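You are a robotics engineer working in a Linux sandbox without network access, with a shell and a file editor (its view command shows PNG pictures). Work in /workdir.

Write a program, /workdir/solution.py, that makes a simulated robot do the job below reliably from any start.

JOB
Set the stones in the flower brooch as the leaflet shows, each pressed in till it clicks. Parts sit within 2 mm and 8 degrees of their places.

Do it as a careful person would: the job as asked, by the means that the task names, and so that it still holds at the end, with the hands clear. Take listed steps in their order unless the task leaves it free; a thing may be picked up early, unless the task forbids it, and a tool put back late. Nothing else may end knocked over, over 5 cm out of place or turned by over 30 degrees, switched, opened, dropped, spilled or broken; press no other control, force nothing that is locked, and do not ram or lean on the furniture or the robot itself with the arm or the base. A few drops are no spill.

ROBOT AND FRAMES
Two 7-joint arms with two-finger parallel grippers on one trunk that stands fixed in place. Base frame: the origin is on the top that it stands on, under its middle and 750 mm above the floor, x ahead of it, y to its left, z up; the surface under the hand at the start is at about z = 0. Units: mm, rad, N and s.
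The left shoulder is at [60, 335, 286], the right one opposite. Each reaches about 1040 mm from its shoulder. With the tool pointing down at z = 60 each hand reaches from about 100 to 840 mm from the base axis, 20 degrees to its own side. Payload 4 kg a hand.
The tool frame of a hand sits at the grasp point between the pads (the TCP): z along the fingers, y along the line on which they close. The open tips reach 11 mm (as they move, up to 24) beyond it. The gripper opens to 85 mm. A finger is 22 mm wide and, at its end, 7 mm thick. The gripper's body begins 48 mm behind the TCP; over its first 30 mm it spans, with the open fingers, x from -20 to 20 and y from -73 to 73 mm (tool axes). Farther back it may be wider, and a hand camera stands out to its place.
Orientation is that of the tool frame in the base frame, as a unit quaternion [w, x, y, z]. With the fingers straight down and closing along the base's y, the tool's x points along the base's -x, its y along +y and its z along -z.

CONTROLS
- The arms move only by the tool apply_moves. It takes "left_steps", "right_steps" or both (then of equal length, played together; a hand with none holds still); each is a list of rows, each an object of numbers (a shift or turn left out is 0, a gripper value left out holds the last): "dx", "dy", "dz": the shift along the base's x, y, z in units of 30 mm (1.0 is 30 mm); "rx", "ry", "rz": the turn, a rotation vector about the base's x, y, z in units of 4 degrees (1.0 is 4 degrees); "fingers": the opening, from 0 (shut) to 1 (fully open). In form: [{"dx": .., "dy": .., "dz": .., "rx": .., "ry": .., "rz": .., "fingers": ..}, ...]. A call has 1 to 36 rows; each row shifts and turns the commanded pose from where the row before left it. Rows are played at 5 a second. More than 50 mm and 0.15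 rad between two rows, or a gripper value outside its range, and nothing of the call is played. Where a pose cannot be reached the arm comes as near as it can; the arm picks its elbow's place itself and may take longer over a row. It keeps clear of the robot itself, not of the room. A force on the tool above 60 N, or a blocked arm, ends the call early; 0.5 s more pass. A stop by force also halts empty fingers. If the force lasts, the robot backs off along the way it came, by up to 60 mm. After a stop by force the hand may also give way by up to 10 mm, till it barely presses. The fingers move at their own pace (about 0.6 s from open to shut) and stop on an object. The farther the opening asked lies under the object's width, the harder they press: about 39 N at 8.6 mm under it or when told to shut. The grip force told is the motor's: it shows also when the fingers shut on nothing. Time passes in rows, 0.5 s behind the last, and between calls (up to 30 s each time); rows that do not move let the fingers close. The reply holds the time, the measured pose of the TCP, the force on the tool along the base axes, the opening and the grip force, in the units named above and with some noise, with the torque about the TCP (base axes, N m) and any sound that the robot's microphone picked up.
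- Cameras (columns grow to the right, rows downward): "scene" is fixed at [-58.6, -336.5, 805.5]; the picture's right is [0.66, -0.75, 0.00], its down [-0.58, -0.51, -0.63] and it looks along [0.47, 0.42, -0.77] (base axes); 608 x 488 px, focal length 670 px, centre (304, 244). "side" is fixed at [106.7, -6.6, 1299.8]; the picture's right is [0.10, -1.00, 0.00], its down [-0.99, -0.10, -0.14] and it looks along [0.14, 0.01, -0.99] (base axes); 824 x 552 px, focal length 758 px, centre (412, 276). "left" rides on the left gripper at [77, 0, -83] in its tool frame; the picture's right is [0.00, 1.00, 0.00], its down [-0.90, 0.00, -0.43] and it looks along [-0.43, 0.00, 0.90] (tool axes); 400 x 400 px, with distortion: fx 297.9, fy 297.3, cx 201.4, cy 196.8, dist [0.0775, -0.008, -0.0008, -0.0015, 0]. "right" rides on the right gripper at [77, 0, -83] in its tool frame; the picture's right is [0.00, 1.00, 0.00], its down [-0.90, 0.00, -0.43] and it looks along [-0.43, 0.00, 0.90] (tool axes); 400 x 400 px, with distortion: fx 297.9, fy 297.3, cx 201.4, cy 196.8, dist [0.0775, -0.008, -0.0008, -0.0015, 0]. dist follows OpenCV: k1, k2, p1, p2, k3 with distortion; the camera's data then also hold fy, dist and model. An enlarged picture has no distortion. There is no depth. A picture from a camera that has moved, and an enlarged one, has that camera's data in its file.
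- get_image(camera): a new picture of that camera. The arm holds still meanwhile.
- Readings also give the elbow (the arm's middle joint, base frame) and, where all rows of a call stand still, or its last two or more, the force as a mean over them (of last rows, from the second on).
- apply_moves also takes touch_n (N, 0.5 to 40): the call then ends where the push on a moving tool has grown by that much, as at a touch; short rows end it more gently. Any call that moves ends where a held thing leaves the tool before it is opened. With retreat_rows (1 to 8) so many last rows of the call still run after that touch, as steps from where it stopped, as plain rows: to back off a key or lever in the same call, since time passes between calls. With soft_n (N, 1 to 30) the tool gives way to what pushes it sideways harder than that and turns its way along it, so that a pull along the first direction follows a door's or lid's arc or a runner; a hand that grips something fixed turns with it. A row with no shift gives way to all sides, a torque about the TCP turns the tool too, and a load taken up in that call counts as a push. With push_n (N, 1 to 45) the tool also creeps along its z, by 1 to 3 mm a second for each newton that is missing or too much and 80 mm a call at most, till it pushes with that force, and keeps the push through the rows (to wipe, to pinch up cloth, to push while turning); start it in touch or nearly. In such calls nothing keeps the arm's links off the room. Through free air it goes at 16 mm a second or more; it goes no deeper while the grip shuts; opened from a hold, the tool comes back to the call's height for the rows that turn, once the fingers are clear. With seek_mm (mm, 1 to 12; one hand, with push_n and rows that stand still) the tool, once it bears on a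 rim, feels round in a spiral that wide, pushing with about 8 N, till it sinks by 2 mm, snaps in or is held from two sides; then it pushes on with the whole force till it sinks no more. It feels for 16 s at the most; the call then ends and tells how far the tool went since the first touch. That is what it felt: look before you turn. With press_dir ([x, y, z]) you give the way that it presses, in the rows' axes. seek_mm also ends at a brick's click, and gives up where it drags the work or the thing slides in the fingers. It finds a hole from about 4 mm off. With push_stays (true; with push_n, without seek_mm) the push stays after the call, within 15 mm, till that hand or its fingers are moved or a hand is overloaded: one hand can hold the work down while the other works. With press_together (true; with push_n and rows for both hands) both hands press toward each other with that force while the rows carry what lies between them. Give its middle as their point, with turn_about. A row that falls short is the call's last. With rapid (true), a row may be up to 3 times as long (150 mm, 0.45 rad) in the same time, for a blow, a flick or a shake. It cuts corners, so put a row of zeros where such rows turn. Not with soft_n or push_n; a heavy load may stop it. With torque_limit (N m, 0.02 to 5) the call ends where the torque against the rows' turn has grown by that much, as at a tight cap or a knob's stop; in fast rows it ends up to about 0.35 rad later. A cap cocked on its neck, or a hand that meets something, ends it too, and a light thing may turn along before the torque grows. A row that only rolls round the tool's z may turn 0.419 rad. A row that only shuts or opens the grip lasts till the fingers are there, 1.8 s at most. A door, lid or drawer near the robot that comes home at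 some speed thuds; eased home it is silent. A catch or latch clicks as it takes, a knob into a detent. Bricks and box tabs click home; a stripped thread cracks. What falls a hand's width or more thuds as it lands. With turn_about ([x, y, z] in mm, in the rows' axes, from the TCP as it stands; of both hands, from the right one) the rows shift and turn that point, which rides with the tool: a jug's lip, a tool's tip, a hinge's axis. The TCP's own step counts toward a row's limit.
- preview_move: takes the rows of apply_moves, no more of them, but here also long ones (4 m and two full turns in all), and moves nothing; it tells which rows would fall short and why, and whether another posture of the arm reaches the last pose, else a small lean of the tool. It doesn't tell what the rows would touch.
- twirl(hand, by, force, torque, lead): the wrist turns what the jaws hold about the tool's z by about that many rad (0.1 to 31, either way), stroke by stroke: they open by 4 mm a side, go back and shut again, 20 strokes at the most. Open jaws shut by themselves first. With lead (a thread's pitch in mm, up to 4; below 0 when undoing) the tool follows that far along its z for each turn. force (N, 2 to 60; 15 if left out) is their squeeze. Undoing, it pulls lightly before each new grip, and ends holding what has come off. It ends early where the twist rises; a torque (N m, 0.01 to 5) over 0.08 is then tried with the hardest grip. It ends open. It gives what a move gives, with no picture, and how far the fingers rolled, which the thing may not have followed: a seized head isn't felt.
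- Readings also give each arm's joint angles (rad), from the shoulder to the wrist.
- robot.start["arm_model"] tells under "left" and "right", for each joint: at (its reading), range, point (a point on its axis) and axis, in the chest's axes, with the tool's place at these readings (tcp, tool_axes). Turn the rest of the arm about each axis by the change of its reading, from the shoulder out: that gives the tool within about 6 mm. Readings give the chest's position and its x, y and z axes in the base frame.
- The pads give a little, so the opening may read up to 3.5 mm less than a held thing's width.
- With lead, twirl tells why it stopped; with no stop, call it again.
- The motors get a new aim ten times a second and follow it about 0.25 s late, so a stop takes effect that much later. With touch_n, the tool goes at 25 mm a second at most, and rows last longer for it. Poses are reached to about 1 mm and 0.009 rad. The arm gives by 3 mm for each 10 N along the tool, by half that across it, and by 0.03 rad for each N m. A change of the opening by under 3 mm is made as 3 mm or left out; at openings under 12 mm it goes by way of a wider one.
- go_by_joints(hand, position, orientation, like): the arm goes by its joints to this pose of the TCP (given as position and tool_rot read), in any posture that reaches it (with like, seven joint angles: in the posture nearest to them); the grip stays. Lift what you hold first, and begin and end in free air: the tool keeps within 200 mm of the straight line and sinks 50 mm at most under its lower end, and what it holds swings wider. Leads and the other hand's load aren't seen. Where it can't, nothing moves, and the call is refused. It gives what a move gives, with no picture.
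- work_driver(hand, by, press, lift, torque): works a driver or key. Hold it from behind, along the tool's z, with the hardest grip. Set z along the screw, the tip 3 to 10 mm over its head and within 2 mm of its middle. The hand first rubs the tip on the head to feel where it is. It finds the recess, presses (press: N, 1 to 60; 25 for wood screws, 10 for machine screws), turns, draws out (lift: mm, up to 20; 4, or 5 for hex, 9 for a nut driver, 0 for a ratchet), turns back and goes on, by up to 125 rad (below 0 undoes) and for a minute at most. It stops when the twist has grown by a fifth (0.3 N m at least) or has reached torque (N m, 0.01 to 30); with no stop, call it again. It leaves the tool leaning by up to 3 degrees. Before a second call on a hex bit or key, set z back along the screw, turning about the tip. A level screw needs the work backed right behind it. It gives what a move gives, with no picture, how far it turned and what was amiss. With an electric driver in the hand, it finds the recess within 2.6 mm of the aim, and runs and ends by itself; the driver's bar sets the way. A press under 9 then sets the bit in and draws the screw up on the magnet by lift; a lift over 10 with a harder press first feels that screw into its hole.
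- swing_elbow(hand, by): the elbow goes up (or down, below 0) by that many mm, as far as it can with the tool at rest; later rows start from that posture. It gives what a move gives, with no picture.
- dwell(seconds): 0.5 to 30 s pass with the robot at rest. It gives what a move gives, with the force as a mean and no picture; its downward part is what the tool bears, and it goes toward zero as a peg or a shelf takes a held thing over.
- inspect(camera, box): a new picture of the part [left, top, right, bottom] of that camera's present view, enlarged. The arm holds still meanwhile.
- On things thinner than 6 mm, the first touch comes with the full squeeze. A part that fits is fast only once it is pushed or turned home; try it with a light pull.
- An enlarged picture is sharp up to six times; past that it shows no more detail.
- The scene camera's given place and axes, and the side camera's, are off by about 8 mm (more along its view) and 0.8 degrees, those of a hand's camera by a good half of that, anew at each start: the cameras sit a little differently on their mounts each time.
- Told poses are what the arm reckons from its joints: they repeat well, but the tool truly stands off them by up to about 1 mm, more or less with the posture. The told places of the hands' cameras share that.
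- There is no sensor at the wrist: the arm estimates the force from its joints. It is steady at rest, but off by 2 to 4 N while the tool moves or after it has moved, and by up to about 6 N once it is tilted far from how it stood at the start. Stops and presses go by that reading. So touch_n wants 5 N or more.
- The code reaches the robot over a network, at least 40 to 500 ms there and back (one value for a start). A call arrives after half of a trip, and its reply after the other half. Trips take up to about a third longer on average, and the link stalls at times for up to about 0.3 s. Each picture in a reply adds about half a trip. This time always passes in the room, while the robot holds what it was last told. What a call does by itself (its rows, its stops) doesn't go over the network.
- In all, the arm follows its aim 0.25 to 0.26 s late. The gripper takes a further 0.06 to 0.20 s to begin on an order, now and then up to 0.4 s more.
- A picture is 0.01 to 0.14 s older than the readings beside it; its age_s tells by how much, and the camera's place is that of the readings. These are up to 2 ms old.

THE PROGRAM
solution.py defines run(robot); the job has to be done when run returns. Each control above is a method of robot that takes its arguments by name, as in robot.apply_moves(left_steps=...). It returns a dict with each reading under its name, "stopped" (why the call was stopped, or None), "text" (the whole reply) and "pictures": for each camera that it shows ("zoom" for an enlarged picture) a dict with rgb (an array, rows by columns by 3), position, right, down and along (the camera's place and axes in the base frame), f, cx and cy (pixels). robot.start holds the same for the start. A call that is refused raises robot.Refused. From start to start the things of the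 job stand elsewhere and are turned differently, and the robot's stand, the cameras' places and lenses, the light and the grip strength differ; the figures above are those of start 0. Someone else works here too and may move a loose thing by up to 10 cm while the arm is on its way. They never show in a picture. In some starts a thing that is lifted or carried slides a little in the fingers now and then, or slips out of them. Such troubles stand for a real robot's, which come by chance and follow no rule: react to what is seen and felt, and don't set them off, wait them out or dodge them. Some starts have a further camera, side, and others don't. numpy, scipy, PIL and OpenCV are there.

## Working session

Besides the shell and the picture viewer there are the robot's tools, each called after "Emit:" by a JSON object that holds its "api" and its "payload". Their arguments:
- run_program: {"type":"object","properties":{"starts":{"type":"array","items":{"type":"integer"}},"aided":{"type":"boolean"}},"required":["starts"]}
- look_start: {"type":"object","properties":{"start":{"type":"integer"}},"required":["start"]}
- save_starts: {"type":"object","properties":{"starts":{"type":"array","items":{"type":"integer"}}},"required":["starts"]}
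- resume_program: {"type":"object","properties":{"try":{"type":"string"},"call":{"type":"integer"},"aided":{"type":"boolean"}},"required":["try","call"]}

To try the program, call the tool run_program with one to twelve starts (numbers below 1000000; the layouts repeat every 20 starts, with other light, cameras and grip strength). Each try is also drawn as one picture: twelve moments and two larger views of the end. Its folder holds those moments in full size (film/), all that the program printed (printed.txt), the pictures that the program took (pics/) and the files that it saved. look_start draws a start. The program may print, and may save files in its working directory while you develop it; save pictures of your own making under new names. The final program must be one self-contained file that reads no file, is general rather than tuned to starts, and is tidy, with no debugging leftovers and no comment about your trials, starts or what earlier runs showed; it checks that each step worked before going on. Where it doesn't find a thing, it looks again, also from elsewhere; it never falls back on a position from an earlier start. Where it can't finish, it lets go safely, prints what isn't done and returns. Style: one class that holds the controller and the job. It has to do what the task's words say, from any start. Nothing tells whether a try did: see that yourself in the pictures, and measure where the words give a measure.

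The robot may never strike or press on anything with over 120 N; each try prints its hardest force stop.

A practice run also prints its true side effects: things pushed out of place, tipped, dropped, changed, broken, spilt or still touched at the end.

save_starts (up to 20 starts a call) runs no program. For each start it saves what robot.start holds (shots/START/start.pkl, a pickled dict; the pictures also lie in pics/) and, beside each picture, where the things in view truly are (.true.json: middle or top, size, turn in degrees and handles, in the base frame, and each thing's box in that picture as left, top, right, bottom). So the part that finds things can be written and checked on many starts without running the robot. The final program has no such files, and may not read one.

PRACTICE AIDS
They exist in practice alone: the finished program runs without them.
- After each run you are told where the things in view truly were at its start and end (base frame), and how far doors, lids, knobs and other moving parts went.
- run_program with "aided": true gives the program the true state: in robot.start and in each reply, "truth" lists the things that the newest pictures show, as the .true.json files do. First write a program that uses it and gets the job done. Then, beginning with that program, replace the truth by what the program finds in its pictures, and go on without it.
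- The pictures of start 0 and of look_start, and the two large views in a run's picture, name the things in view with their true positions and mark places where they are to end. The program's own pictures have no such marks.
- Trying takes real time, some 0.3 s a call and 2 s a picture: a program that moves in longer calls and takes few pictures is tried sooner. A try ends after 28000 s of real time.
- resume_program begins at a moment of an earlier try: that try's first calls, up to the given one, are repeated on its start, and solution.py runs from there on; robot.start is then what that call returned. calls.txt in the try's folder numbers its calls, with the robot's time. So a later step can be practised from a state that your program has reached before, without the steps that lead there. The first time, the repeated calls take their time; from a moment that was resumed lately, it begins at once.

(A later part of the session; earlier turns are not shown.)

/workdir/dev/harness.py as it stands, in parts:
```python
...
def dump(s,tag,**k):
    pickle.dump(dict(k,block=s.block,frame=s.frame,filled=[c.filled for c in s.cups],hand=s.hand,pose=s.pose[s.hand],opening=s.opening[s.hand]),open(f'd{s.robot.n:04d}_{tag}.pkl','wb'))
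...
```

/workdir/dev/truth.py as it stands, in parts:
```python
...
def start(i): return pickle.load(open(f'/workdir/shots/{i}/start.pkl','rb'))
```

Emit:
{"api": "run_program", "payload": {"starts": [400,401,402,403,404,405,406,407,408,409], "aided": false}}

```text
start 400: the program ran to its end; ended at 624 s after 380 calls; force stops 0; side effects: none; picture: runs/025_start400/film.png
truly, at the start (base frame, mm): petal stone middle [411.0, 174.0, 18.0], turned -179.0 degrees; petal stone middle [229.0, 121.0, 18.0], turned 142.0 degrees; petal stone middle [439.0, -156.0, 6.0], turned -138.0 degrees; petal stone middle [311.0, 155.0, 18.0], turned 45.0 degrees; petal stone middle [376.0, 58.0, 18.0], turned 108.0 degrees; petal stone middle [221.0, 181.0, 18.0], turned -54.0 degrees; centre stone middle [403.0, 3.0, 18.0], turned 171.0 degrees; leaf stone middle [124.0, -10.0, 6.0], turned 106.0 degrees; brooch leaflet middle [578.0, -57.0, 133.0], turned -91.0 degrees; brooch frame middle [286.0, -50.0, 33.0], turned -90.0 degrees; brooch work board middle [300.0, -50.0, 17.0], turned -90.0 degrees
truly, at the end (base frame, mm): petal stone middle [308.0, -78.0, 37.0], turned -179.0 degrees; petal stone middle [307.0, -20.0, 37.0], turned 121.0 degrees; petal stone middle [282.0, -35.0, 37.0], turned -179.0 degrees; petal stone middle [283.0, -64.0, 37.0], turned 30.0 degrees; petal stone middle [332.0, -34.0, 37.0], turned 91.0 degrees; petal stone middle [333.0, -63.0, 37.0], turned -60.0 degrees; centre stone middle [308.0, -49.0, 40.0], turned 180.0 degrees; leaf stone middle [250.0, -71.0, 37.0], turned 91.0 degrees; bead hank middle [593.0, 405.0, 17.0], turned 4.0 degrees; sample bead tub middle [590.0, 450.0, 23.0], turned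 -86.0 degrees; bead hank middle [587.0, 495.0, 17.0], turned 4.0 degrees

start 401: the program ran to its end; ended at 556 s after 348 calls; force stops 0; side effects: none; picture: runs/025_start401/film.png
truly, at the start (base frame, mm): petal stone middle [409.0, 207.0, 18.0], turned 76.0 degrees; petal stone middle [268.0, 124.0, 18.0], turned -70.0 degrees; petal stone middle [324.0, -170.0, 18.0], turned -21.0 degrees; petal stone middle [409.0, 21.0, 18.0], turned 137.0 degrees; petal stone middle [445.0, 30.0, 6.0], turned -92.0 degrees; petal stone middle [270.0, 324.0, 6.0], turned -43.0 degrees; centre stone middle [356.0, 132.0, 18.0], turned -75.0 degrees; leaf stone middle [241.0, -108.0, 18.0], turned 94.0 degrees; brooch leaflet middle [577.0, 17.0, 133.0], turned -89.0 degrees; brooch frame middle [286.0, 50.0, 33.0], turned -90.0 degrees; brooch work board middle [300.0, 50.0, 17.0], turned -90.0 degrees; bead hank middle [593.0, 505.0, 17.0], turned 4.0 degrees; sample bead tub middle [590.0, 550.0, 23.0], turned -86.0 degrees; bead hank middle [587.0, 595.0, 17.0], turned 4.0 degrees
truly, at the end (base frame, mm): petal stone middle [282.0, 65.0, 37.0], turned 90.0 degrees; petal stone middle [307.0, 80.0, 37.0], turned -60.0 degrees; petal stone middle [308.0, 22.0, 37.0], turned -29.0 degrees; petal stone middle [283.0, 36.0, 37.0], turned 120.0 degrees; petal stone middle [333.0, 66.0, 37.0], turned -77.0 degrees; petal stone middle [333.0, 37.0, 37.0], turned 180.0 degrees; centre stone middle [308.0, 51.0, 40.0], turned -90.0 degrees; leaf stone middle [250.0, 29.0, 37.0], turned 90.0 degrees; spare tape roll middle [600.0, -470.0, 24.0], turned 90.0 degrees; bead hank middle [593.0, 505.0, 17.0], turned 4.0 degrees; pink t-shirt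 middle [275.0, -488.0, 26.0], its own corners (two of the hem, then the upper outer ends) [[220.0, -511.0, 6.0], [246.0, -464.0, 2.0], [284.0, -521.0, 1.0], [274.0, -342.0, 7.0]], the middle of its top edge [315.0, -450.0, 2.0], 20% lying open

start 402: the program ran to its end; ended at 848 s after 504 calls; force stops 0; side effects: none; picture: runs/025_start402/film.png
truly, at the start (base frame, mm): petal stone middle [458.0, 117.0, 6.0], turned 106.0 degrees; petal stone middle [198.0, 84.0, 18.0], turned 103.0 degrees; petal stone middle [395.0, -125.0, 18.0], turned -165.0 degrees; petal stone middle [391.0, 88.0, 18.0], turned 131.0 degrees; petal stone middle [318.0, 121.0, 18.0], turned -20.0 degrees; petal stone middle [392.0, 247.0, 6.0], turned -112.0 degrees; centre stone middle [302.0, 82.0, 18.0], turned 123.0 degrees; leaf stone middle [212.0, -209.0, 18.0], turned -54.0 degrees; brooch frame middle [286.0, -50.0, 33.0], turned -90.0 degrees; brooch leaflet middle [576.0, -7.0, 133.0], turned -90.0 degrees; brooch work board middle [300.0, -50.0, 17.0], turned -90.0 degrees; bead hank middle [593.0, 405.0, 17.0], turned 4.0 degrees; sample bead tub middle [590.0, 450.0, 23.0], turned -86.0 degrees; bead hank middle [587.0, 495.0, 17.0], turned 4.0 degrees
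truly, at the end (base frame, mm): petal stone middle [307.0, -78.0, 37.0], turned -149.0 degrees; petal stone middle [306.0, -20.0, 37.0], turned 91.0 degrees; petal stone middle [332.0, -35.0, 37.0], turned -179.0 degrees; petal stone middle [282.0, -64.0, 37.0], turned 121.0 degrees; petal stone middle [281.0, -35.0, 37.0], turned 30.0 degrees; petal stone middle [332.0, -64.0, 37.0], turned -89.0 degrees; centre stone middle [307.0, -49.0, 40.0], turned 121.0 degrees; leaf stone middle [249.0, -71.0, 37.0], turned -89.0 degrees; bead hank middle [593.0, 405.0, 17.0], turned 4.0 degrees; sample bead tub middle [590.0, 450.0, 23.0], turned -86.0 degrees; bead hank middle [587.0, 495.0, 17.0], turned 4.0 degrees
Mishap: the left upper arm leant on something, up to 6 N
Mishap: stopped in row 10 (left hand): the held thing left the tool; the commanded pose is now the measured one
Mishap: stopped in row 5 (left hand): the held thing left the tool; the commanded pose is now the measured one
Mishap: stopped in row 6 (left hand): the held thing left the tool; the commanded pose is now the measured one

start 403: the program ran to its end; ended at 586 s after 312 calls; force stops 0; side effects: none; picture: runs/025_start403/film.png
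truly, at the start (base frame, mm): petal stone middle [373.0, 126.0, 18.0], turned 82.0 degrees; petal stone middle [275.0, -289.0, 6.0], turned -102.0 degrees; petal stone middle [337.0, -172.0, 18.0], turned 71.0 degrees; petal stone middle [327.0, -75.0, 18.0], turned 6.0 degrees; petal stone middle [279.0, -127.0, 18.0], turned 142.0 degrees; petal stone middle [318.0, 249.0, 18.0], turned -38.0 degrees; centre stone middle [266.0, 145.0, 18.0], turned 124.0 degrees; leaf stone middle [-9.0, -130.0, 6.0], turned 83.0 degrees; brooch leaflet middle [511.0, 64.0, 133.0], turned -94.0 degrees; brooch frame middle [236.0, 0.0, 33.0], turned -90.0 degrees; brooch work board middle [250.0, 0.0, 17.0], turned -90.0 degrees; spare tape roll middle [550.0, -520.0, 24.0], turned 90.0 degrees; bead hank middle [543.0, 455.0, 17.0], turned 4.0 degrees; sample bead tub middle [540.0, 500.0, 23.0], turned -86.0 degrees
truly, at the end (base frame, mm): petal stone middle [232.0, 15.0, 37.0], turned 90.0 degrees; petal stone middle [283.0, -14.0, 37.0], turned -90.0 degrees; petal stone middle [258.0, -29.0, 37.0], turned 60.0 degrees; petal stone middle [257.0, 29.0, 37.0], turned -29.0 degrees; petal stone middle [283.0, 15.0, 37.0], turned 151.0 degrees; petal stone middle [233.0, -14.0, 37.0], turned -60.0 degrees; centre stone middle [258.0, 0.0, 40.0], turned 120.0 degrees; leaf stone middle [200.0, -21.0, 37.0], turned 90.0 degrees; bead hank middle [543.0, 455.0, 17.0], turned 4.0 degrees; spare tape roll middle [550.0, -520.0, 24.0], turned 90.0 degrees; sample bead tub middle [540.0, 500.0, 23.0], turned -86.0 degrees; bead hank middle [537.0, 545.0, 17.0], turned 4.0 degrees

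start 404: the program ran to its end; ended at 681 s after 364 calls; force stops 0; side effects: none; picture: runs/025_start404/film.png
truly, at the start (base frame, mm): petal stone middle [272.0, -121.0, 18.0], turned 97.0 degrees; petal stone middle [144.0, 201.0, 18.0], turned 155.0 degrees; petal stone middle [236.0, 134.0, 18.0], turned -18.0 degrees; petal stone middle [289.0, -26.0, 18.0], turned -91.0 degrees; petal stone middle [324.0, 249.0, 18.0], turned 92.0 degrees; petal stone middle [286.0, 349.0, 6.0], turned 51.0 degrees; centre stone middle [299.0, 127.0, 18.0], turned 74.0 degrees; leaf stone middle [15.0, -104.0, 6.0], turned 164.0 degrees; brooch frame middle [236.0, 50.0, 33.0], turned -90.0 degrees; brooch leaflet middle [515.0, 148.0, 133.0], turned -86.0 degrees; brooch work board middle [250.0, 50.0, 17.0], turned -90.0 degrees; bead hank middle [543.0, 505.0, 17.0], turned 4.0 degrees; sample bead tub middle [540.0, 550.0, 23.0], turned -86.0 degrees; bead hank middle [537.0, 595.0, 17.0], turned 4.0 degrees
truly, at the end (base frame, mm): petal stone middle [254.0, 20.0, 37.0], turned 58.0 degrees; petal stone middle [229.0, 35.0, 37.0], turned 149.0 degrees; petal stone middle [280.0, 63.0, 37.0], turned -62.0 degrees; petal stone middle [255.0, 78.0, 37.0], turned -91.0 degrees; petal stone middle [230.0, 64.0, 37.0], turned 119.0 degrees; petal stone middle [279.0, 34.0, 37.0], turned 29.0 degrees; centre stone middle [255.0, 49.0, 40.0], turned 59.0 degrees; leaf stone middle [196.0, 29.0, 37.0], turned 89.0 degrees; brooch leaflet middle [515.0, 148.0, 133.0], turned -86.0 degrees; spare tape roll middle [550.0, -470.0, 24.0], turned 90.0 degrees; bead hank middle [543.0, 505.0, 17.0], turned 4.0 degrees; sample bead tub middle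 [540.0, 550.0, 23.0], turned -86.0 degrees

start 405: the program ran to its end; ended at 570 s after 315 calls; force stops 0; side effects: none; picture: runs/025_start405/film.png
truly, at the start (base frame, mm): petal stone middle [410.0, 38.0, 18.0], turned -43.0 degrees; petal stone middle [248.0, 147.0, 18.0], turned -99.0 degrees; petal stone middle [372.0, -16.0, 18.0], turned -84.0 degrees; petal stone middle [421.0, 166.0, 18.0], turned -130.0 degrees; petal stone middle [308.0, -61.0, 18.0], turned 12.0 degrees; petal stone middle [263.0, -145.0, 18.0], turned -107.0 degrees; centre stone middle [333.0, 248.0, 18.0], turned -29.0 degrees; leaf stone middle [216.0, -23.0, 18.0], turned 97.0 degrees; brooch leaflet middle [564.0, 28.0, 133.0], turned -91.0 degrees; brooch frame middle [286.0, 50.0, 33.0], turned -90.0 degrees; brooch work board middle [300.0, 50.0, 17.0], turned -90.0 degrees; bead hank middle [593.0, 505.0, 17.0], turned 4.0 degrees; spare tape roll middle [600.0, -470.0, 24.0], turned 90.0 degrees
truly, at the end (base frame, mm): petal stone middle [305.0, 19.0, 37.0], turned 59.0 degrees; petal stone middle [306.0, 77.0, 37.0], turned -122.0 degrees; petal stone middle [331.0, 62.0, 37.0], turned -31.0 degrees; petal stone middle [280.0, 34.0, 37.0], turned -151.0 degrees; petal stone middle [281.0, 63.0, 37.0], turned 0.0 degrees; petal stone middle [330.0, 33.0, 37.0], turned -94.0 degrees; centre stone middle [305.0, 48.0, 40.0], turned -31.0 degrees; leaf stone middle [247.0, 28.0, 37.0], turned 89.0 degrees; spare tape roll middle [600.0, -470.0, 24.0], turned 90.0 degrees; bead hank middle [593.0, 505.0, 17.0], turned 4.0 degrees; pink t-shirt middle [275.0, -488.0, 26.0], its own corners (two of the hem, then the upper outer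 ends) [[220.0, -511.0, 6.0], [245.0, -464.0, 2.0], [284.0, -522.0, 1.0], [273.0, -342.0, 7.0]], the middle of its top edge [314.0, -450.0, 2.0], 20% lying open

start 406: the program ran to its end; ended at 465 s after 305 calls; force stops 0; side effects: none; picture: runs/025_start406/film.png
truly, at the start (base frame, mm): petal stone middle [304.0, 150.0, 18.0], turned 99.0 degrees; petal stone middle [181.0, -159.0, 18.0], turned -90.0 degrees; petal stone middle [443.0, -16.0, 6.0], turned 173.0 degrees; petal stone middle [326.0, -20.0, 18.0], turned 87.0 degrees; petal stone middle [320.0, -154.0, 18.0], turned -17.0 degrees; petal stone middle [334.0, 289.0, 18.0], turned 68.0 degrees; centre stone middle [411.0, 273.0, 18.0], turned -108.0 degrees; leaf stone middle [246.0, -98.0, 18.0], turned 125.0 degrees; brooch leaflet middle [565.0, 50.0, 133.0], turned -90.0 degrees; bead hank middle [593.0, 505.0, 17.0], turned 4.0 degrees; brooch frame middle [286.0, 50.0, 33.0], turned -90.0 degrees; sample bead tub middle [590.0, 550.0, 23.0], turned -86.0 degrees; brooch work board middle [300.0, 50.0, 17.0], turned -90.0 degrees; bead hank middle [587.0, 595.0, 17.0], turned 4.0 degrees
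truly, at the end (base frame, mm): petal stone middle [333.0, 65.0, 37.0], turned 90.0 degrees; petal stone middle [283.0, 36.0, 37.0], turned -90.0 degrees; petal stone middle [283.0, 65.0, 37.0], turned -59.0 degrees; petal stone middle [308.0, 80.0, 37.0], turned -91.0 degrees; petal stone middle [308.0, 22.0, 37.0], turned -17.0 degrees; petal stone middle [333.0, 36.0, 37.0], turned 60.0 degrees; centre stone middle [308.0, 51.0, 40.0], turned -121.0 degrees; leaf stone middle [250.0, 29.0, 37.0], turned 90.0 degrees; spare tape roll middle [600.0, -470.0, 24.0], turned 90.0 degrees; bead hank middle [593.0, 505.0, 17.0], turned 4.0 degrees; pink t-shirt middle [275.0, -488.0, 26.0], its own corners (two of the hem, then the upper outer ends) [[220.0, -511.0, 6.0], [245.0, -464.0, 2.0], [284.0, -522.0, 1.0], [273.0, -342.0, 7.0]], the middle of its top edge [314.0, -450.0, 2.0], 20% lying open

start 407: the program ran to its end; ended at 503 s after 314 calls; force stops 0; side effects: none; picture: runs/025_start407/film.png
truly, at the start (base frame, mm): petal stone middle [344.0, -103.0, 18.0], turned 22.0 degrees; petal stone middle [148.0, 137.0, 18.0], turned -59.0 degrees; petal stone middle [301.0, -215.0, 18.0], turned -77.0 degrees; petal stone middle [349.0, -40.0, 18.0], turned -153.0 degrees; petal stone middle [360.0, -261.0, 18.0], turned 95.0 degrees; petal stone middle [286.0, 197.0, 18.0], turned -103.0 degrees; centre stone middle [338.0, 164.0, 18.0], turned 78.0 degrees; leaf stone middle [141.0, -246.0, 18.0], turned 8.0 degrees; brooch leaflet middle [520.0, -73.0, 133.0], turned -91.0 degrees; spare tape roll middle [550.0, -570.0, 24.0], turned 90.0 degrees; brooch frame middle [236.0, -50.0, 33.0], turned -90.0 degrees; brooch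 work board middle [250.0, -50.0, 17.0], turned -90.0 degrees; pink t-shirt middle [225.0, -588.0, 26.0], its own corners (two of the hem, then the upper outer ends) [[170.0, -611.0, 6.0], [196.0, -564.0, 2.0], [234.0, -621.0, 1.0], [224.0, -442.0, 7.0]], the middle of its top edge [265.0, -550.0, 2.0], 20% lying open
truly, at the end (base frame, mm): petal stone middle [283.0, -35.0, 37.0], turned 0.0 degrees; petal stone middle [233.0, -64.0, 37.0], turned -60.0 degrees; petal stone middle [232.0, -35.0, 37.0], turned -60.0 degrees; petal stone middle [257.0, -20.0, 37.0], turned -150.0 degrees; petal stone middle [258.0, -78.0, 37.0], turned 90.0 degrees; petal stone middle [283.0, -64.0, 37.0], turned -119.0 degrees; centre stone middle [258.0, -49.0, 40.0], turned 91.0 degrees; leaf stone middle [200.0, -71.0, 37.0], turned -90.0 degrees; sample bead tub middle [540.0, 450.0, 23.0], turned -86.0 degrees; spare tape roll middle [550.0, -570.0, 24.0], turned 90.0 degrees

start 408: the program ran to its end; ended at 611 s after 332 calls; force stops 0; side effects: none; picture: runs/025_start408/film.png
truly, at the start (base frame, mm): petal stone middle [386.0, 122.0, 18.0], turned 46.0 degrees; petal stone middle [240.0, -32.0, 18.0], turned 53.0 degrees; petal stone middle [392.0, -197.0, 18.0], turned 133.0 degrees; petal stone middle [385.0, 40.0, 18.0], turned 36.0 degrees; petal stone middle [323.0, -202.0, 18.0], turned -117.0 degrees; petal stone middle [216.0, 122.0, 18.0], turned 27.0 degrees; centre stone middle [422.0, 82.0, 18.0], turned -19.0 degrees; leaf stone middle [108.0, -84.0, 6.0], turned 14.0 degrees; brooch leaflet middle [558.0, -162.0, 133.0], turned -87.0 degrees; brooch frame middle [286.0, -100.0, 33.0], turned -90.0 degrees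; brooch work board middle [300.0, -100.0, 17.0], turned -90.0 degrees; spare tape roll middle [600.0, -620.0, 24.0], turned 90.0 degrees
truly, at the end (base frame, mm): petal stone middle [307.0, -129.0, 37.0], turned 59.0 degrees; petal stone middle [307.0, -71.0, 37.0], turned 61.0 degrees; petal stone middle [282.0, -85.0, 37.0], turned 150.0 degrees; petal stone middle [282.0, -114.0, 37.0], turned 30.0 degrees; petal stone middle [332.0, -85.0, 37.0], turned -119.0 degrees; petal stone middle [332.0, -114.0, 37.0], turned 30.0 degrees; centre stone middle [307.0, -100.0, 40.0], turned 0.0 degrees; leaf stone middle [249.0, -121.0, 37.0], turned 90.0 degrees; brooch leaflet middle [558.0, -162.0, 133.0], turned -87.0 degrees; bead hank middle [593.0, 355.0, 17.0], turned 4.0 degrees; bead hank middle [587.0, 445.0, 17.0], turned 4.0 degrees; sample bead tub middle [590.0, 400.0, 23.0], turned -86.0 degrees

start 409: the program ran to its end; ended at 761 s after 381 calls; force stops 0; side effects: none; picture: runs/025_start409/film.png
truly, at the start (base frame, mm): petal stone middle [453.0, 105.0, 6.0], turned -105.0 degrees; petal stone middle [272.0, -24.0, 18.0], turned -26.0 degrees; petal stone middle [344.0, -172.0, 18.0], turned 178.0 degrees; petal stone middle [457.0, 140.0, 7.0], turned 37.0 degrees; petal stone middle [397.0, -10.0, 18.0], turned 36.0 degrees; petal stone middle [302.0, 283.0, 18.0], turned 2.0 degrees; centre stone middle [291.0, 166.0, 18.0], turned 12.0 degrees; leaf stone middle [213.0, -96.0, 18.0], turned -47.0 degrees; brooch leaflet middle [561.0, -34.0, 133.0], turned -90.0 degrees; spare tape roll middle [600.0, -470.0, 24.0], turned 90.0 degrees; brooch frame middle [286.0, 50.0, 33.0], turned -90.0 degrees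; brooch work board middle [300.0, 50.0, 17.0], turned -90.0 degrees; pink t-shirt middle [275.0, -488.0, 26.0], its own corners (two of the hem, then the upper outer ends) [[220.0, -511.0, 6.0], [246.0, -464.0, 2.0], [284.0, -521.0, 1.0], [274.0, -342.0, 7.0]], the middle of its top edge [315.0, -450.0, 2.0], 20% lying open
truly, at the end (base frame, mm): petal stone middle [282.0, 65.0, 37.0], turned -119.0 degrees; petal stone middle [307.0, 80.0, 37.0], turned 150.0 degrees; petal stone middle [308.0, 22.0, 37.0], turned -179.0 degrees; petal stone middle [283.0, 36.0, 37.0], turned 120.0 degrees; petal stone middle [333.0, 66.0, 37.0], turned 30.0 degrees; petal stone middle [333.0, 37.0, 37.0], turned 0.0 degrees; centre stone middle [308.0, 51.0, 40.0], turned 0.0 degrees; leaf stone middle [250.0, 29.0, 37.0], turned -89.0 degrees; spare tape roll middle [600.0, -470.0, 24.0], turned 90.0 degrees; bead hank middle [593.0, 505.0, 17.0], turned 4.0 degrees; pink t-shirt middle [275.0, -488.0, 26.0], its own corners (two of the hem, then the upper outer ends) [[220.0, -511.0, 6.0], [246.0, -464.0, 2.0], [284.0, -521.0, 1.0], [274.0, -342.0, 7.0]], the middle of its top edge [315.0, -450.0, 2.0], 20% lying open
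```

```bash
cd /workdir; cat runs/025_start402/printed.txt; ls runs/025_start402; grep -n -i -E "leant|left the tool|swing|joints" runs/025_start402/calls.txt | head -40; head -5 runs/025_start402/calls.txt | cut -c1-300; cd dev; cat ends.py; python ends.py 025
```

```text
Mishap: the left upper arm leant on something, up to 6 N
Mishap: stopped in row 10 (left hand): the held thing left the tool; the commanded pose is now the measured one
Mishap: stopped in row 5 (left hand): the held thing left the tool; the commanded pose is now the measured one
Mishap: stopped in row 6 (left hand): the held thing left the tool; the commanded pose is now the measured one
calls.txt
film
film.png
pics
printed.txt
solution.py
3:3 7.9 s go_by_joints
5:5 13.4 s go_by_joints
247:247 414.5 s swing_elbow
253:253 427.5 s swing_elbow
1 1.0 s apply_moves
2 2.8 s apply_moves
3 7.9 s go_by_joints
4 10.6 s apply_moves
5 13.4 s go_by_joints
import sys,glob,json,numpy as np,cv2
from PIL import Image,ImageDraw
dirs=sorted(glob.glob('../runs/'+sys.argv[1]+'_start*'))
tiles=[]
for d in dirs:
    z=sorted(glob.glob(d+'/pics/*_zoom.png'),key=lambda p:int(p.split('/')[-1].split('_')[0]))
    t=Image.new('RGB',(480,320))
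    t.paste(Image.open(z[-3]).convert('RGB').resize((320,320)),(0,0))
    t.paste(Image.open(z[-1]).convert('RGB').resize((160,160)),(320,0))
    f=Image.open(sorted(glob.glob(d+'/film/*.png'))[-1]).convert('RGB')
    t.paste(f.resize((160,160)),(320,160))
    ImageDraw.Draw(t).text((4,4),d.split('/')[-1],fill=(255,255,0))
    tiles.append(t)
n=3
im=Image.new('RGB',(480*n,320*((len(tiles)+n-1)//n)))
for i,t in enumerate(tiles): im.paste(t,(480*(i%n),320*(i//n)))
im.save('v.png')
```

View /workdir/runs/025_start402/film.png

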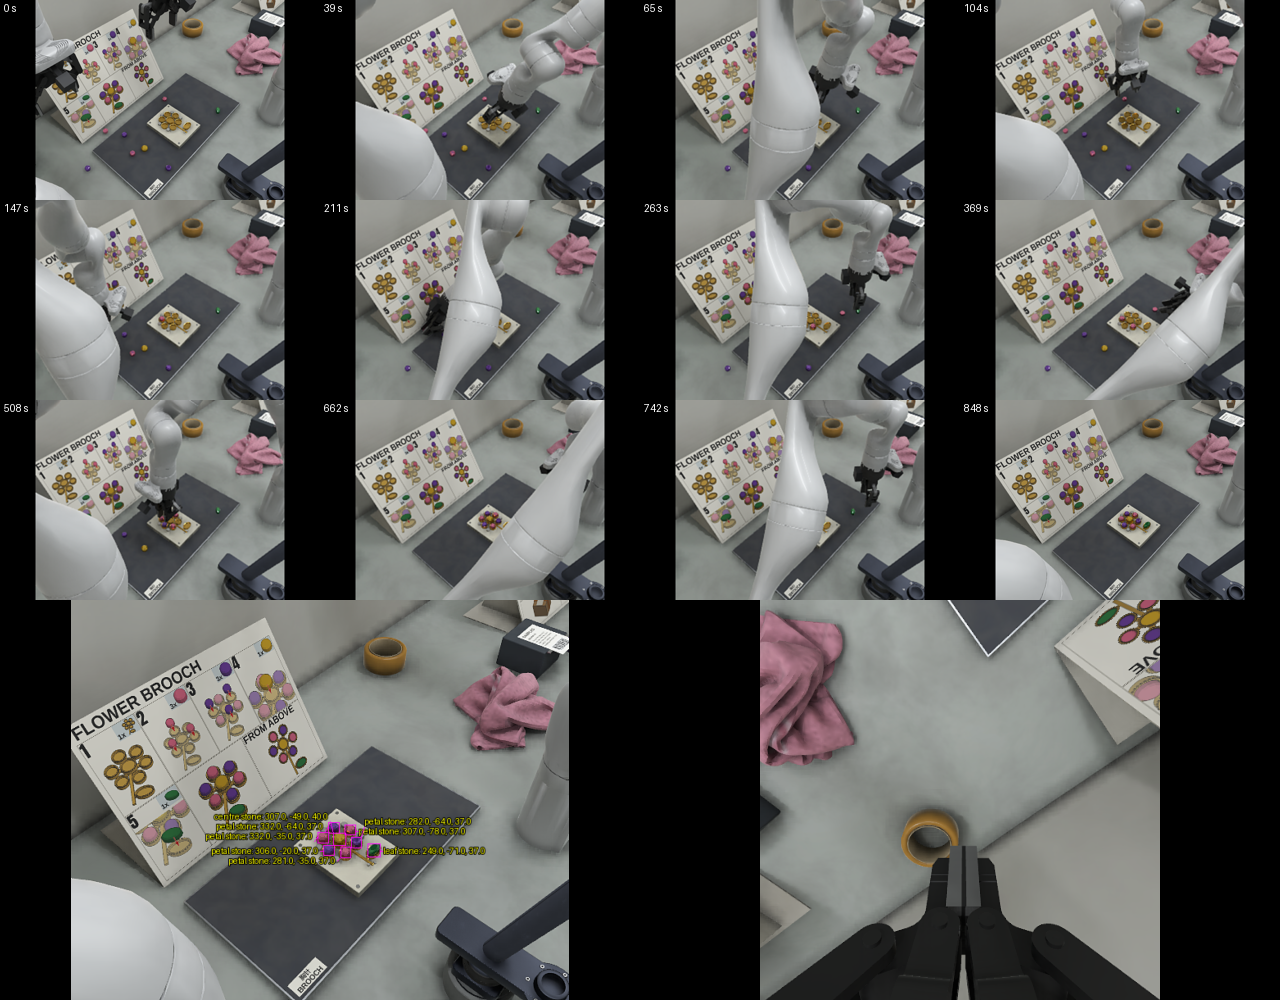

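View /workdir/dev/v.png

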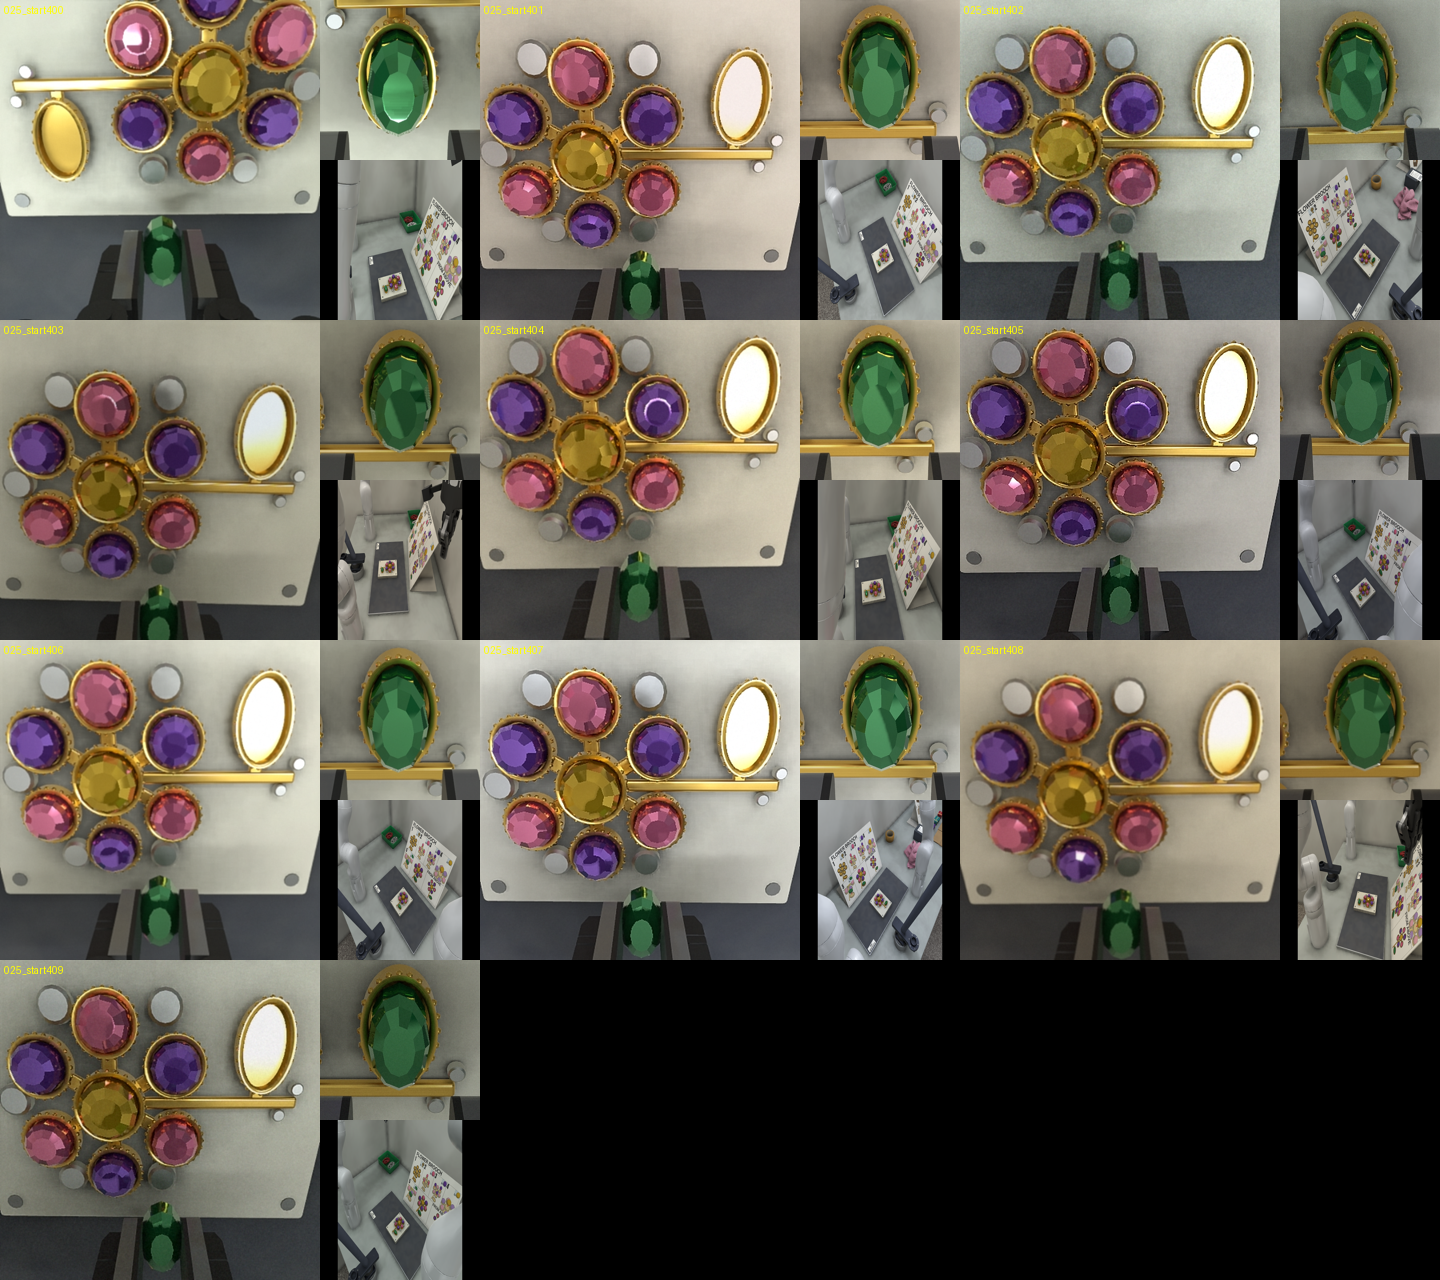

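```bash
cd /workdir/dev; cat harness.py; cat mk.sh lg.sh; sed -n 225,262p ../runs/025_start402/calls.txt
```

```text
# ======================= development harness (never part of the final program)
import pickle, time, traceback
class Tap:
    def __init__(s, robot): s._r=robot; s.start=robot.start; s.Refused=robot.Refused; s.truth=robot.start.get('truth',[]); s.n=0; s.fmax=0
    def __getattr__(s, name):
        f=getattr(s._r,name)
        def call(**k):
            o=f(**k); s.n+=1
            if o.get('truth') and name in('inspect','get_image'): s.truth=o['truth']
            if name=='go_by_joints': log(s,'GO BY JOINTS',k['hand'])
            if name=='preview_move':
                if 'every row' not in o['text']: log(s,'    preview:',o['text'][:150].replace('\n',' '))
            else:
                extra=[l for l in o['text'].split('\n') if l.startswith('heard') or 'reach' in l or not (l.startswith(('left','right','chest','clock','stopped','taken')) or 'times; it has' in l or 'of its own' in l)]
                if o.get('stopped') and 'as was asked' not in o['stopped']: extra.append(o['stopped'])
                if extra: log(s,'    ',name,[e[:200] for e in extra])
            return o
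        return call
LOG=open('log.txt','w')
def log(tap,*a):
    print(f'[{tap.n}]',*a,file=LOG,flush=True)
def nearest_truth(tap,p):
    ts=[t for t in tap.truth if 'stone' in t['name']]
    if not ts: return None
    t=min(ts,key=lambda t:np.linalg.norm(np.array(t['centre'])-p)); return [t.get(k) for k in ('centre','yaw','tilt')]
def slim(v):
    return dict(rgb=np.clip(v.rgb*1.0,0,400).astype(np.float16),f=v.f,centre=v.centre,axes=v.axes,eye=v.eye,told_axes=v.told_axes,told_eye=v.told_eye)
def describe(s,st):
    if st is None: return 'None'
    m=s.stone_middle(st); low=s.to_world(st,s.stone_rings(st.kind).reshape(-1,3))[:,2].min()
    return f'{st.kind} mid {m.round(1)} tilt {s.tilt(st.rot):.0f} yaw {s.heading(st.rot[:,0]):.0f} low {low:.1f} merit {st.merit:.0f}/{st.crown:.2f} | truth {nearest_truth(s.robot,m)}'
def dump(s,tag,**k):
    pickle.dump(dict(k,block=s.block,frame=s.frame,filled=[c.filled for c in s.cups],hand=s.hand,pose=s.pose[s.hand],opening=s.opening[s.hand]),open(f'd{s.robot.n:04d}_{tag}.pkl','wb'))
DEPTH={}
def wrap(name,after):
    if not hasattr(BroochSetter,name): return
    f=getattr(BroochSetter,name)
    def g(s,*a,**k):
        t=time.process_time(); DEPTH[name]=DEPTH.get(name,0)+1
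        try: o=f(s,*a,**k)
        finally: DEPTH[name]-=1
        after(s,o,time.process_time()-t,*a,**k); return o
    setattr(BroochSetter,name,g)
L=lambda s,*a: log(s.robot,*a)
def _pose(s,o,t,views,kind,near,*a):
    L(s,'pose',describe(s,o),f'{t:.1f}s'); dump(s,'pose',views=[slim(v) for v in views],kind=kind,near=near,truth=nearest_truth(s.robot,near),out=o)
wrap('stone_pose',_pose)
def _shift(s,o,t,view,st,span): s._st=st
wrap('shifted_onto_edges',_shift)
def _track(s,o,t,views,st,*a,**k):
    if DEPTH.get('stone_pose') or DEPTH.get('seen_in'): return
    st=s._st; kind=st.kind
    tag='pre' if DEPTH.get('pick') else 'grip' if DEPTH.get('check_grip') else 'cup'
    if tag=='cup' and o.merit<12: return
    L(s,'  ',tag,'shift',(s.stone_middle(o)-s.stone_middle(st)).round(2),describe(s,o)); dump(s,tag,views=[slim(v) for v in views],kind=kind,start=st,out=o,truth=nearest_truth(s.robot,o.origin))
wrap('track_stone',_track)
def _solve(s,o,t,hand,views,*a):
    if len(views)>=7 or o>0.8:
        L(s,'mount',hand,len(views),round(o,2),np.degrees(s.mount[hand][:3]).round(2),s.mount[hand][3:].round(1),s.block.origin.round(2),round(s.heading(s.block.rot[:,0]),2))
        if o>0.8: dump(s,'cal',views=[slim(v) for v in views],mount=s.mount[hand])
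wrap('fit_block',_solve)
wrap('measure_leaflet',lambda s,o,t,v: (L(s,'leaflet',round(s.leaflet.foot,1),round(s.heading(s.leaflet.way),1)),dump(s,'leaflet',views=[slim(v)])))
wrap('spot_block',lambda s,o,t,v: o is None and L(s,'SPOT_BLOCK FAILED'))
def _move(s,o,t,hand,w,*a,**k):
    if not o and 'touch_n' not in k: L(s,'MOVE FAILED',hand,np.round(w[-1],1),'at',s.pose[hand].round(1),s.reply[hand+'_joint angles'])
wrap('move',_move)
wrap('feel',lambda s,o,t,hand,g,f,st: L(s,'     feel',f,'left',round(o,1),'off',(s.measured(hand)[0]-g[:3]).round(2),'z',s.measured(hand)[0][2].round(1),s.reply[hand+'_force']))
wrap('travel',lambda s,o,t,hand,g,*a,**k: o or L(s,'TRAVEL FAILED',hand,np.round(g,1),'from',s.pose[hand].round(1)))
wrap('survey',lambda s,o,t,*a,**k: L(s,'survey',a,' '.join(f'{x.kind}{x.middle[:2].round().astype(int)}' for x in s.loose)))
def _frame(s,o,t,view,*a):
    L(s,'   frame',o,(s.to_body(s.block,s.frame.origin)-NEST).round(2),Rotation.from_matrix(s.block.rot.T@s.frame.rot).as_rotvec(degrees=True).round(2),round(getattr(s.frame,'support',0))); dump(s,'frame',views=[slim(view)],ok=o)
wrap('measure_frame',_frame)
wrap('examine',lambda s,o,t,spot: o or L(s,'EXAMINE FAILED',spot.kind,spot.middle.round(),spot.doubt))
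wrap('plan_grasp',lambda s,o,t,st,cup: L(s,'  plan',o and (o.hand,o.pose.round(1).tolist(),round(float(o.opening),1),'SET' if o.put is None else 'PUT',(o.place if o.put is None else o.put).round(1).tolist(),round(float(getattr(o,'cost',0)),1)),f'{t:.1f}s'))
wrap('pick',lambda s,o,t,g,st: L(s,'  pick',g.held.origin.round(2) if o else 'FAILED',s.reply[g.hand+'_grip_width'],s.reply[g.hand+'_gripper_force']))
wrap('check_grip',lambda s,o,t,g: o or L(s,'  GRIP CHECK FAILED'))
wrap('insert',lambda s,o,t,g,c: o or L(s,'  INSERT FAILED',s.reply[g.hand+'_grip_width']))
wrap('seen_in',lambda s,o,t,v,c: (L(s,'   cup',(o.origin-s.cup_point(c,-CATCH_DEPTH)).round(1),describe(s,o),'' if s.rests_in(o,c) else 'NOT SEEN IN SETTING'),dump(s,'cup',views=[slim(v)],kind=c.kind,out=o,start=o,truth=nearest_truth(s.robot,o.origin))))
wrap('press',lambda s,o,t,*a: o or L(s,'  PRESS FAILED'))
wrap('try_stone',lambda s,o,t,c: L(s,'== try',[x is c for x in s.cups].index(True),c.kind,o,'filled' if c.filled else '',f"t={s.reply['clock']:.0f}"))
wrap('search_block',lambda s,o,t,*k: L(s,'SEARCH BLOCK',describe(s,o)))
def _lk(s,o,t,hand,point=None,radius=0):
    if radius==95: dump(s,'block',views=[slim(o)],truth=[t for t in s.robot.truth if 'stone' in t['name']])
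wrap('look',_lk)
JOINTS=open('joints.txt','w')
wrap('move',lambda s,o,t,hand,*a,**k: print(s.robot.n,hand,s.pose[hand].round(),s.reply[hand+'_joint angles'],round(float(s.posture(hand,s.pose[hand])[1][0]),2),'WOUND' if s.is_wound_up(hand) else '',file=JOINTS,flush=True))
DROPS={}
def _elb(s,hand):
    e=np.array(s.reply[hand+'_elbow']); return e.round(), (round(float(s.room_distance(e[None])[0]-ARM_RADIUS)) if s.block else None)
_re=BroochSetter.raise_elbow
def raise_elbow(s,hand):
    a,t0,(p0,r0)=_elb(s,hand),s.reply['clock'],s.measured(hand); w=s.reply[hand+'_grip_width']; _re(s,hand); p1,r1=s.measured(hand)
    L(s,'ELBOW UP',hand,a,'->',_elb(s,hand),'tool moved',round(float(np.linalg.norm(p1-p0)),1),round(float(np.linalg.norm(r1-r0)),3),'grip',w,s.reply[hand+'_grip_width'],'s',round(s.reply['clock']-t0,1),s.reply['stopped'])
BroochSetter.raise_elbow=raise_elbow
GAP=[999]
def _tr(s,o,t,r):
    if s.block: GAP[0]=min(GAP[0],*(_elb(s,h)[1] for h in SIDE))
wrap('take_reply',_tr)
_insert=BroochSetter.insert
def insert(s,g,c):
    k=[x is c for x in s.cups].index(True)
    if DROPS.get(k,0)>0:
        DROPS[k]-=1; rng=np.random.default_rng(s.robot.n)
        p=np.r_[s.cup_point(c)[:2]+rng.normal(0,9,2),58,g.place[3:]]
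        if s.travel(g.hand,p,g.points):
            s.move(g.hand,[p]); s.set_fingers(g.hand,g.width+8); s.opening[g.hand]+=0; L(s,'DROPPED',c.kind,p.round()); return False
    return _insert(s,g,c)
BroochSetter.insert=insert
def run(robot):
    np.set_printoptions(suppress=True,legacy='1.25')
    s=BroochSetter(Tap(robot)); s.run()
    print('filled',sum(c.filled for c in s.cups),'tries',[c.tries for c in s.cups],'least elbow gap',GAP[0])
#!/bin/bash
# mk.sh [python dict of drops]: builds the dev program
cd /workdir && cat dev/core.py dev/harness.py > solution.py && echo "DROPS.update(${1:-{\}})" >> solution.py && python3 -c "import ast;ast.parse(open('solution.py').read())" && tail -1 solution.py
#!/bin/bash
for d in "$@"; do echo "#### $d"; grep -E "FAILED|NOT SEEN|== try|mount|preview|GO BY|left the|DROPPED|SEARCH|reach|leant|blocked|ELBOW|${X:-zzzz}" /workdir/runs/$d/log.txt | grep -vE "${Y:-zzzz}" | cut -c1-${W:-200}; done
225 369.4 s inspect
226 372.1 s apply_moves
227 373.4 s apply_moves
228 375.0 s apply_moves
229 379.3 s apply_moves
230 382.7 s apply_moves
231 383.9 s apply_moves
232 386.0 s apply_moves
233 386.4 s preview_move
234 389.2 s apply_moves
235 390.7 s apply_moves
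236 390.8 s inspect
237 391.0 s inspect
238 392.9 s apply_moves
239 393.1 s inspect
240 399.3 s preview_move
241 400.8 s apply_moves
242 406.9 s apply_moves
243 407.0 s inspect
244 409.8 s apply_moves
245 411.0 s apply_moves
246 412.6 s apply_moves
247 414.5 s swing_elbow
248 418.1 s apply_moves
249 421.7 s apply_moves
250 422.9 s apply_moves
251 424.6 s apply_moves
252 424.7 s preview_move
253 427.5 s swing_elbow
254 432.5 s apply_moves
255 432.9 s preview_move
256 435.9 s apply_moves
257 437.6 s apply_moves
258 437.7 s inspect
259 438.0 s inspect
260 439.9 s apply_moves
261 440.0 s inspect
262 443.2 s preview_move
```

```bash
cd /workdir/dev; python - <<'E'
s=open('harness.py').read()
if 'CALLS=' not in s:
    s=s.replace("            if name=='go_by_joints':","            CALLS.append((s.n,name,k,{a:b for a,b in o.items() if a not in('pictures','truth')}))\n            if name=='go_by_joints':")
    s=s.replace("LOG=open('log.txt','w')","CALLS=[]\nLOG=open('log.txt','w')")
    s=s.replace("    print('filled',","    pickle.dump((CALLS,robot.start['arm_model'],s.block,s.leaflet),open('allcalls.pkl','wb'))\n    print('filled',")
    open('harness.py','w').write(s)
E
./mk.sh
```

```text
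DROPS.update({})
```

Emit:
{"api": "run_program", "payload": {"starts": [402], "aided": true}}

```text
start 402: the program ran to its end; ended at 596 s after 366 calls; force stops 0; side effects: none; picture: runs/026_start402/film.png
truly, at the start (base frame, mm): petal stone middle [458.0, 117.0, 6.0], turned 106.0 degrees; petal stone middle [198.0, 84.0, 18.0], turned 103.0 degrees; petal stone middle [395.0, -125.0, 18.0], turned -165.0 degrees; petal stone middle [391.0, 88.0, 18.0], turned 131.0 degrees; petal stone middle [318.0, 121.0, 18.0], turned -20.0 degrees; petal stone middle [392.0, 247.0, 6.0], turned -112.0 degrees; centre stone middle [302.0, 82.0, 18.0], turned 123.0 degrees; leaf stone middle [212.0, -209.0, 18.0], turned -54.0 degrees; brooch frame middle [286.0, -50.0, 33.0], turned -90.0 degrees; brooch leaflet middle [576.0, -7.0, 133.0], turned -90.0 degrees; brooch work board middle [300.0, -50.0, 17.0], turned -90.0 degrees; bead hank middle [593.0, 405.0, 17.0], turned 4.0 degrees; sample bead tub middle [590.0, 450.0, 23.0], turned -86.0 degrees; bead hank middle [587.0, 495.0, 17.0], turned 4.0 degrees
truly, at the end (base frame, mm): petal stone middle [308.0, -78.0, 37.0], turned 151.0 degrees; petal stone middle [307.0, -20.0, 37.0], turned 90.0 degrees; petal stone middle [332.0, -35.0, 37.0], turned -180.0 degrees; petal stone middle [282.0, -64.0, 37.0], turned 120.0 degrees; petal stone middle [282.0, -35.0, 37.0], turned 31.0 degrees; petal stone middle [333.0, -64.0, 37.0], turned -89.0 degrees; centre stone middle [307.0, -49.0, 40.0], turned 109.0 degrees; leaf stone middle [250.0, -71.0, 37.0], turned -91.0 degrees; bead hank middle [593.0, 405.0, 17.0], turned 4.0 degrees; sample bead tub middle [590.0, 450.0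, 23.0], turned -86.0 degrees; bead hank middle [587.0, 495.0, 17.0], turned 4.0 degrees
filled 8 tries [0, 0, 0, 0, 0, 0, 0, 0] least elbow gap 87
```

```bash
cd /workdir; cat > solution.py <<'E'
def run(robot):
    print("\n".join(l for l in robot.start["text"].splitlines() if not l.startswith(("right","chest"))))
E
ls runs/025_start402/pics | sed -n 1,400p | tr '\n' ' ' | cut -c1-1500
```

```text
000_left.json 000_left.png 000_right.json 000_right.png 000_scene.json 000_scene.png 000_side.json 000_side.png 009_zoom.json 009_zoom.png 013_zoom.json 013_zoom.png 016_zoom.json 016_zoom.png 020_zoom.json 020_zoom.png 023_zoom.json 023_zoom.png 027_zoom.json 027_zoom.png 030_zoom.json 030_zoom.png 034_zoom.json 034_zoom.png 038_zoom.json 038_zoom.png 040_zoom.json 040_zoom.png 045_zoom.json 045_zoom.png 049_zoom.json 049_zoom.png 052_zoom.json 052_zoom.png 056_zoom.json 056_zoom.png 059_zoom.json 059_zoom.png 063_zoom.json 063_zoom.png 066_zoom.json 066_zoom.png 070_zoom.json 070_zoom.png 074_zoom.json 074_zoom.png 076_zoom.json 076_zoom.png 084_zoom.json 084_zoom.png 085_zoom.json 085_zoom.png 087_zoom.json 087_zoom.png 093_zoom.json 093_zoom.png 099_zoom.json 099_zoom.png 100_zoom.json 100_zoom.png 107_zoom.json 107_zoom.png 122_zoom.json 122_zoom.png 123_zoom.json 123_zoom.png 125_zoom.json 125_zoom.png 130_zoom.json 130_zoom.png 136_zoom.json 136_zoom.png 137_zoom.json 137_zoom.png 144_zoom.json 144_zoom.png 155_zoom.json 155_zoom.png 156_zoom.json 156_zoom.png 158_zoom.json 158_zoom.png 163_zoom.json 163_zoom.png 176_zoom.json 176_zoom.png 179_zoom.json 179_zoom.png 182_zoom.json 182_zoom.png 186_zoom.json 186_zoom.png 188_zoom.json 188_zoom.png 195_zoom.json 195_zoom.png 196_zoom.json 196_zoom.png 198_zoom.json 198_zoom.png 203_zoom.json 203_zoom.png 215_zoom.json 215_zoom.png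 216_zoom.json 216_zoom.png 218_zoom.json 218_zoom.png 224_zoom.json 224_zoom.png 235_zoom.js
```

Emit:
{"api": "resume_program", "payload": {"try": "025_start402", "call": 246}}

```text
start 402: the program ran to its end; ended at 413 s after 0 calls; force stops 0; side effects: brooch petal is still touched; picture: runs/027_start402/film.png
truly, at the start (base frame, mm): petal stone middle [458.0, 117.0, 6.0], turned 106.0 degrees; petal stone middle [198.0, 84.0, 18.0], turned 103.0 degrees; petal stone middle [395.0, -125.0, 18.0], turned -165.0 degrees; petal stone middle [391.0, 88.0, 18.0], turned 131.0 degrees; petal stone middle [318.0, 121.0, 18.0], turned -20.0 degrees; petal stone middle [392.0, 247.0, 6.0], turned -112.0 degrees; centre stone middle [302.0, 82.0, 18.0], turned 123.0 degrees; leaf stone middle [212.0, -209.0, 18.0], turned -54.0 degrees; brooch frame middle [286.0, -50.0, 33.0], turned -90.0 degrees; brooch leaflet middle [576.0, -7.0, 133.0], turned -90.0 degrees; brooch work board middle [300.0, -50.0, 17.0], turned -90.0 degrees; bead hank middle [593.0, 405.0, 17.0], turned 4.0 degrees; sample bead tub middle [590.0, 450.0, 23.0], turned -86.0 degrees; bead hank middle [587.0, 495.0, 17.0], turned 4.0 degrees
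truly, at the end (base frame, mm): petal stone middle [245.0, -161.0, 41.0], turned 24.0 degrees; petal stone middle [198.0, 84.0, 18.0], turned 103.0 degrees; petal stone middle [331.0, -36.0, 37.0], turned 180.0 degrees; petal stone middle [391.0, 88.0, 18.0], turned 131.0 degrees; petal stone middle [280.0, -36.0, 37.0], turned 30.0 degrees; petal stone middle [392.0, 247.0, 6.0], turned -112.0 degrees; centre stone middle [302.0, 82.0, 18.0], turned 123.0 degrees; leaf stone middle [212.0, -209.0, 18.0], turned -54.0 degrees; brooch frame middle [287.0, -50.0, 33.0], turned -90.0 degrees; brooch work board middle [300.0, -50.0, 17.0], turned -90.0 degrees; brooch leaflet middle [576.0, -7.0, 133.0], turned -90.0 degrees; pink t-shirt middle [275.0, -588.0, 26.0], its own corners (two of the hem, then the upper outer ends) [[220.0, -611.0, 6.0], [246.0, -564.0, 2.0], [284.0, -621.0, 1.0], [274.0, -442.0, 7.0]], the middle of its top edge [315.0, -550.0, 2.0], 20% lying open
clock: 412.6
left_position: [236.1, -163.8, 58.5]
left_tool_rot: [0.258, -0.131, 0.957, 0.037]
left_force: [-0.3, -1.5, -1.9]
left_moment: [0.36, -0.23, -0.11]
left_grip_width: 17.9
left_gripper_force: 29.3
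left_joint angles: [1.101, 1.042, -0.784, 1.497, 1.187, 1.382, 0.595]
left_elbow: [230.0, 10.9, 502.1]
left joints allow a turn about the tool's z of: [2.443, -4.189]
```

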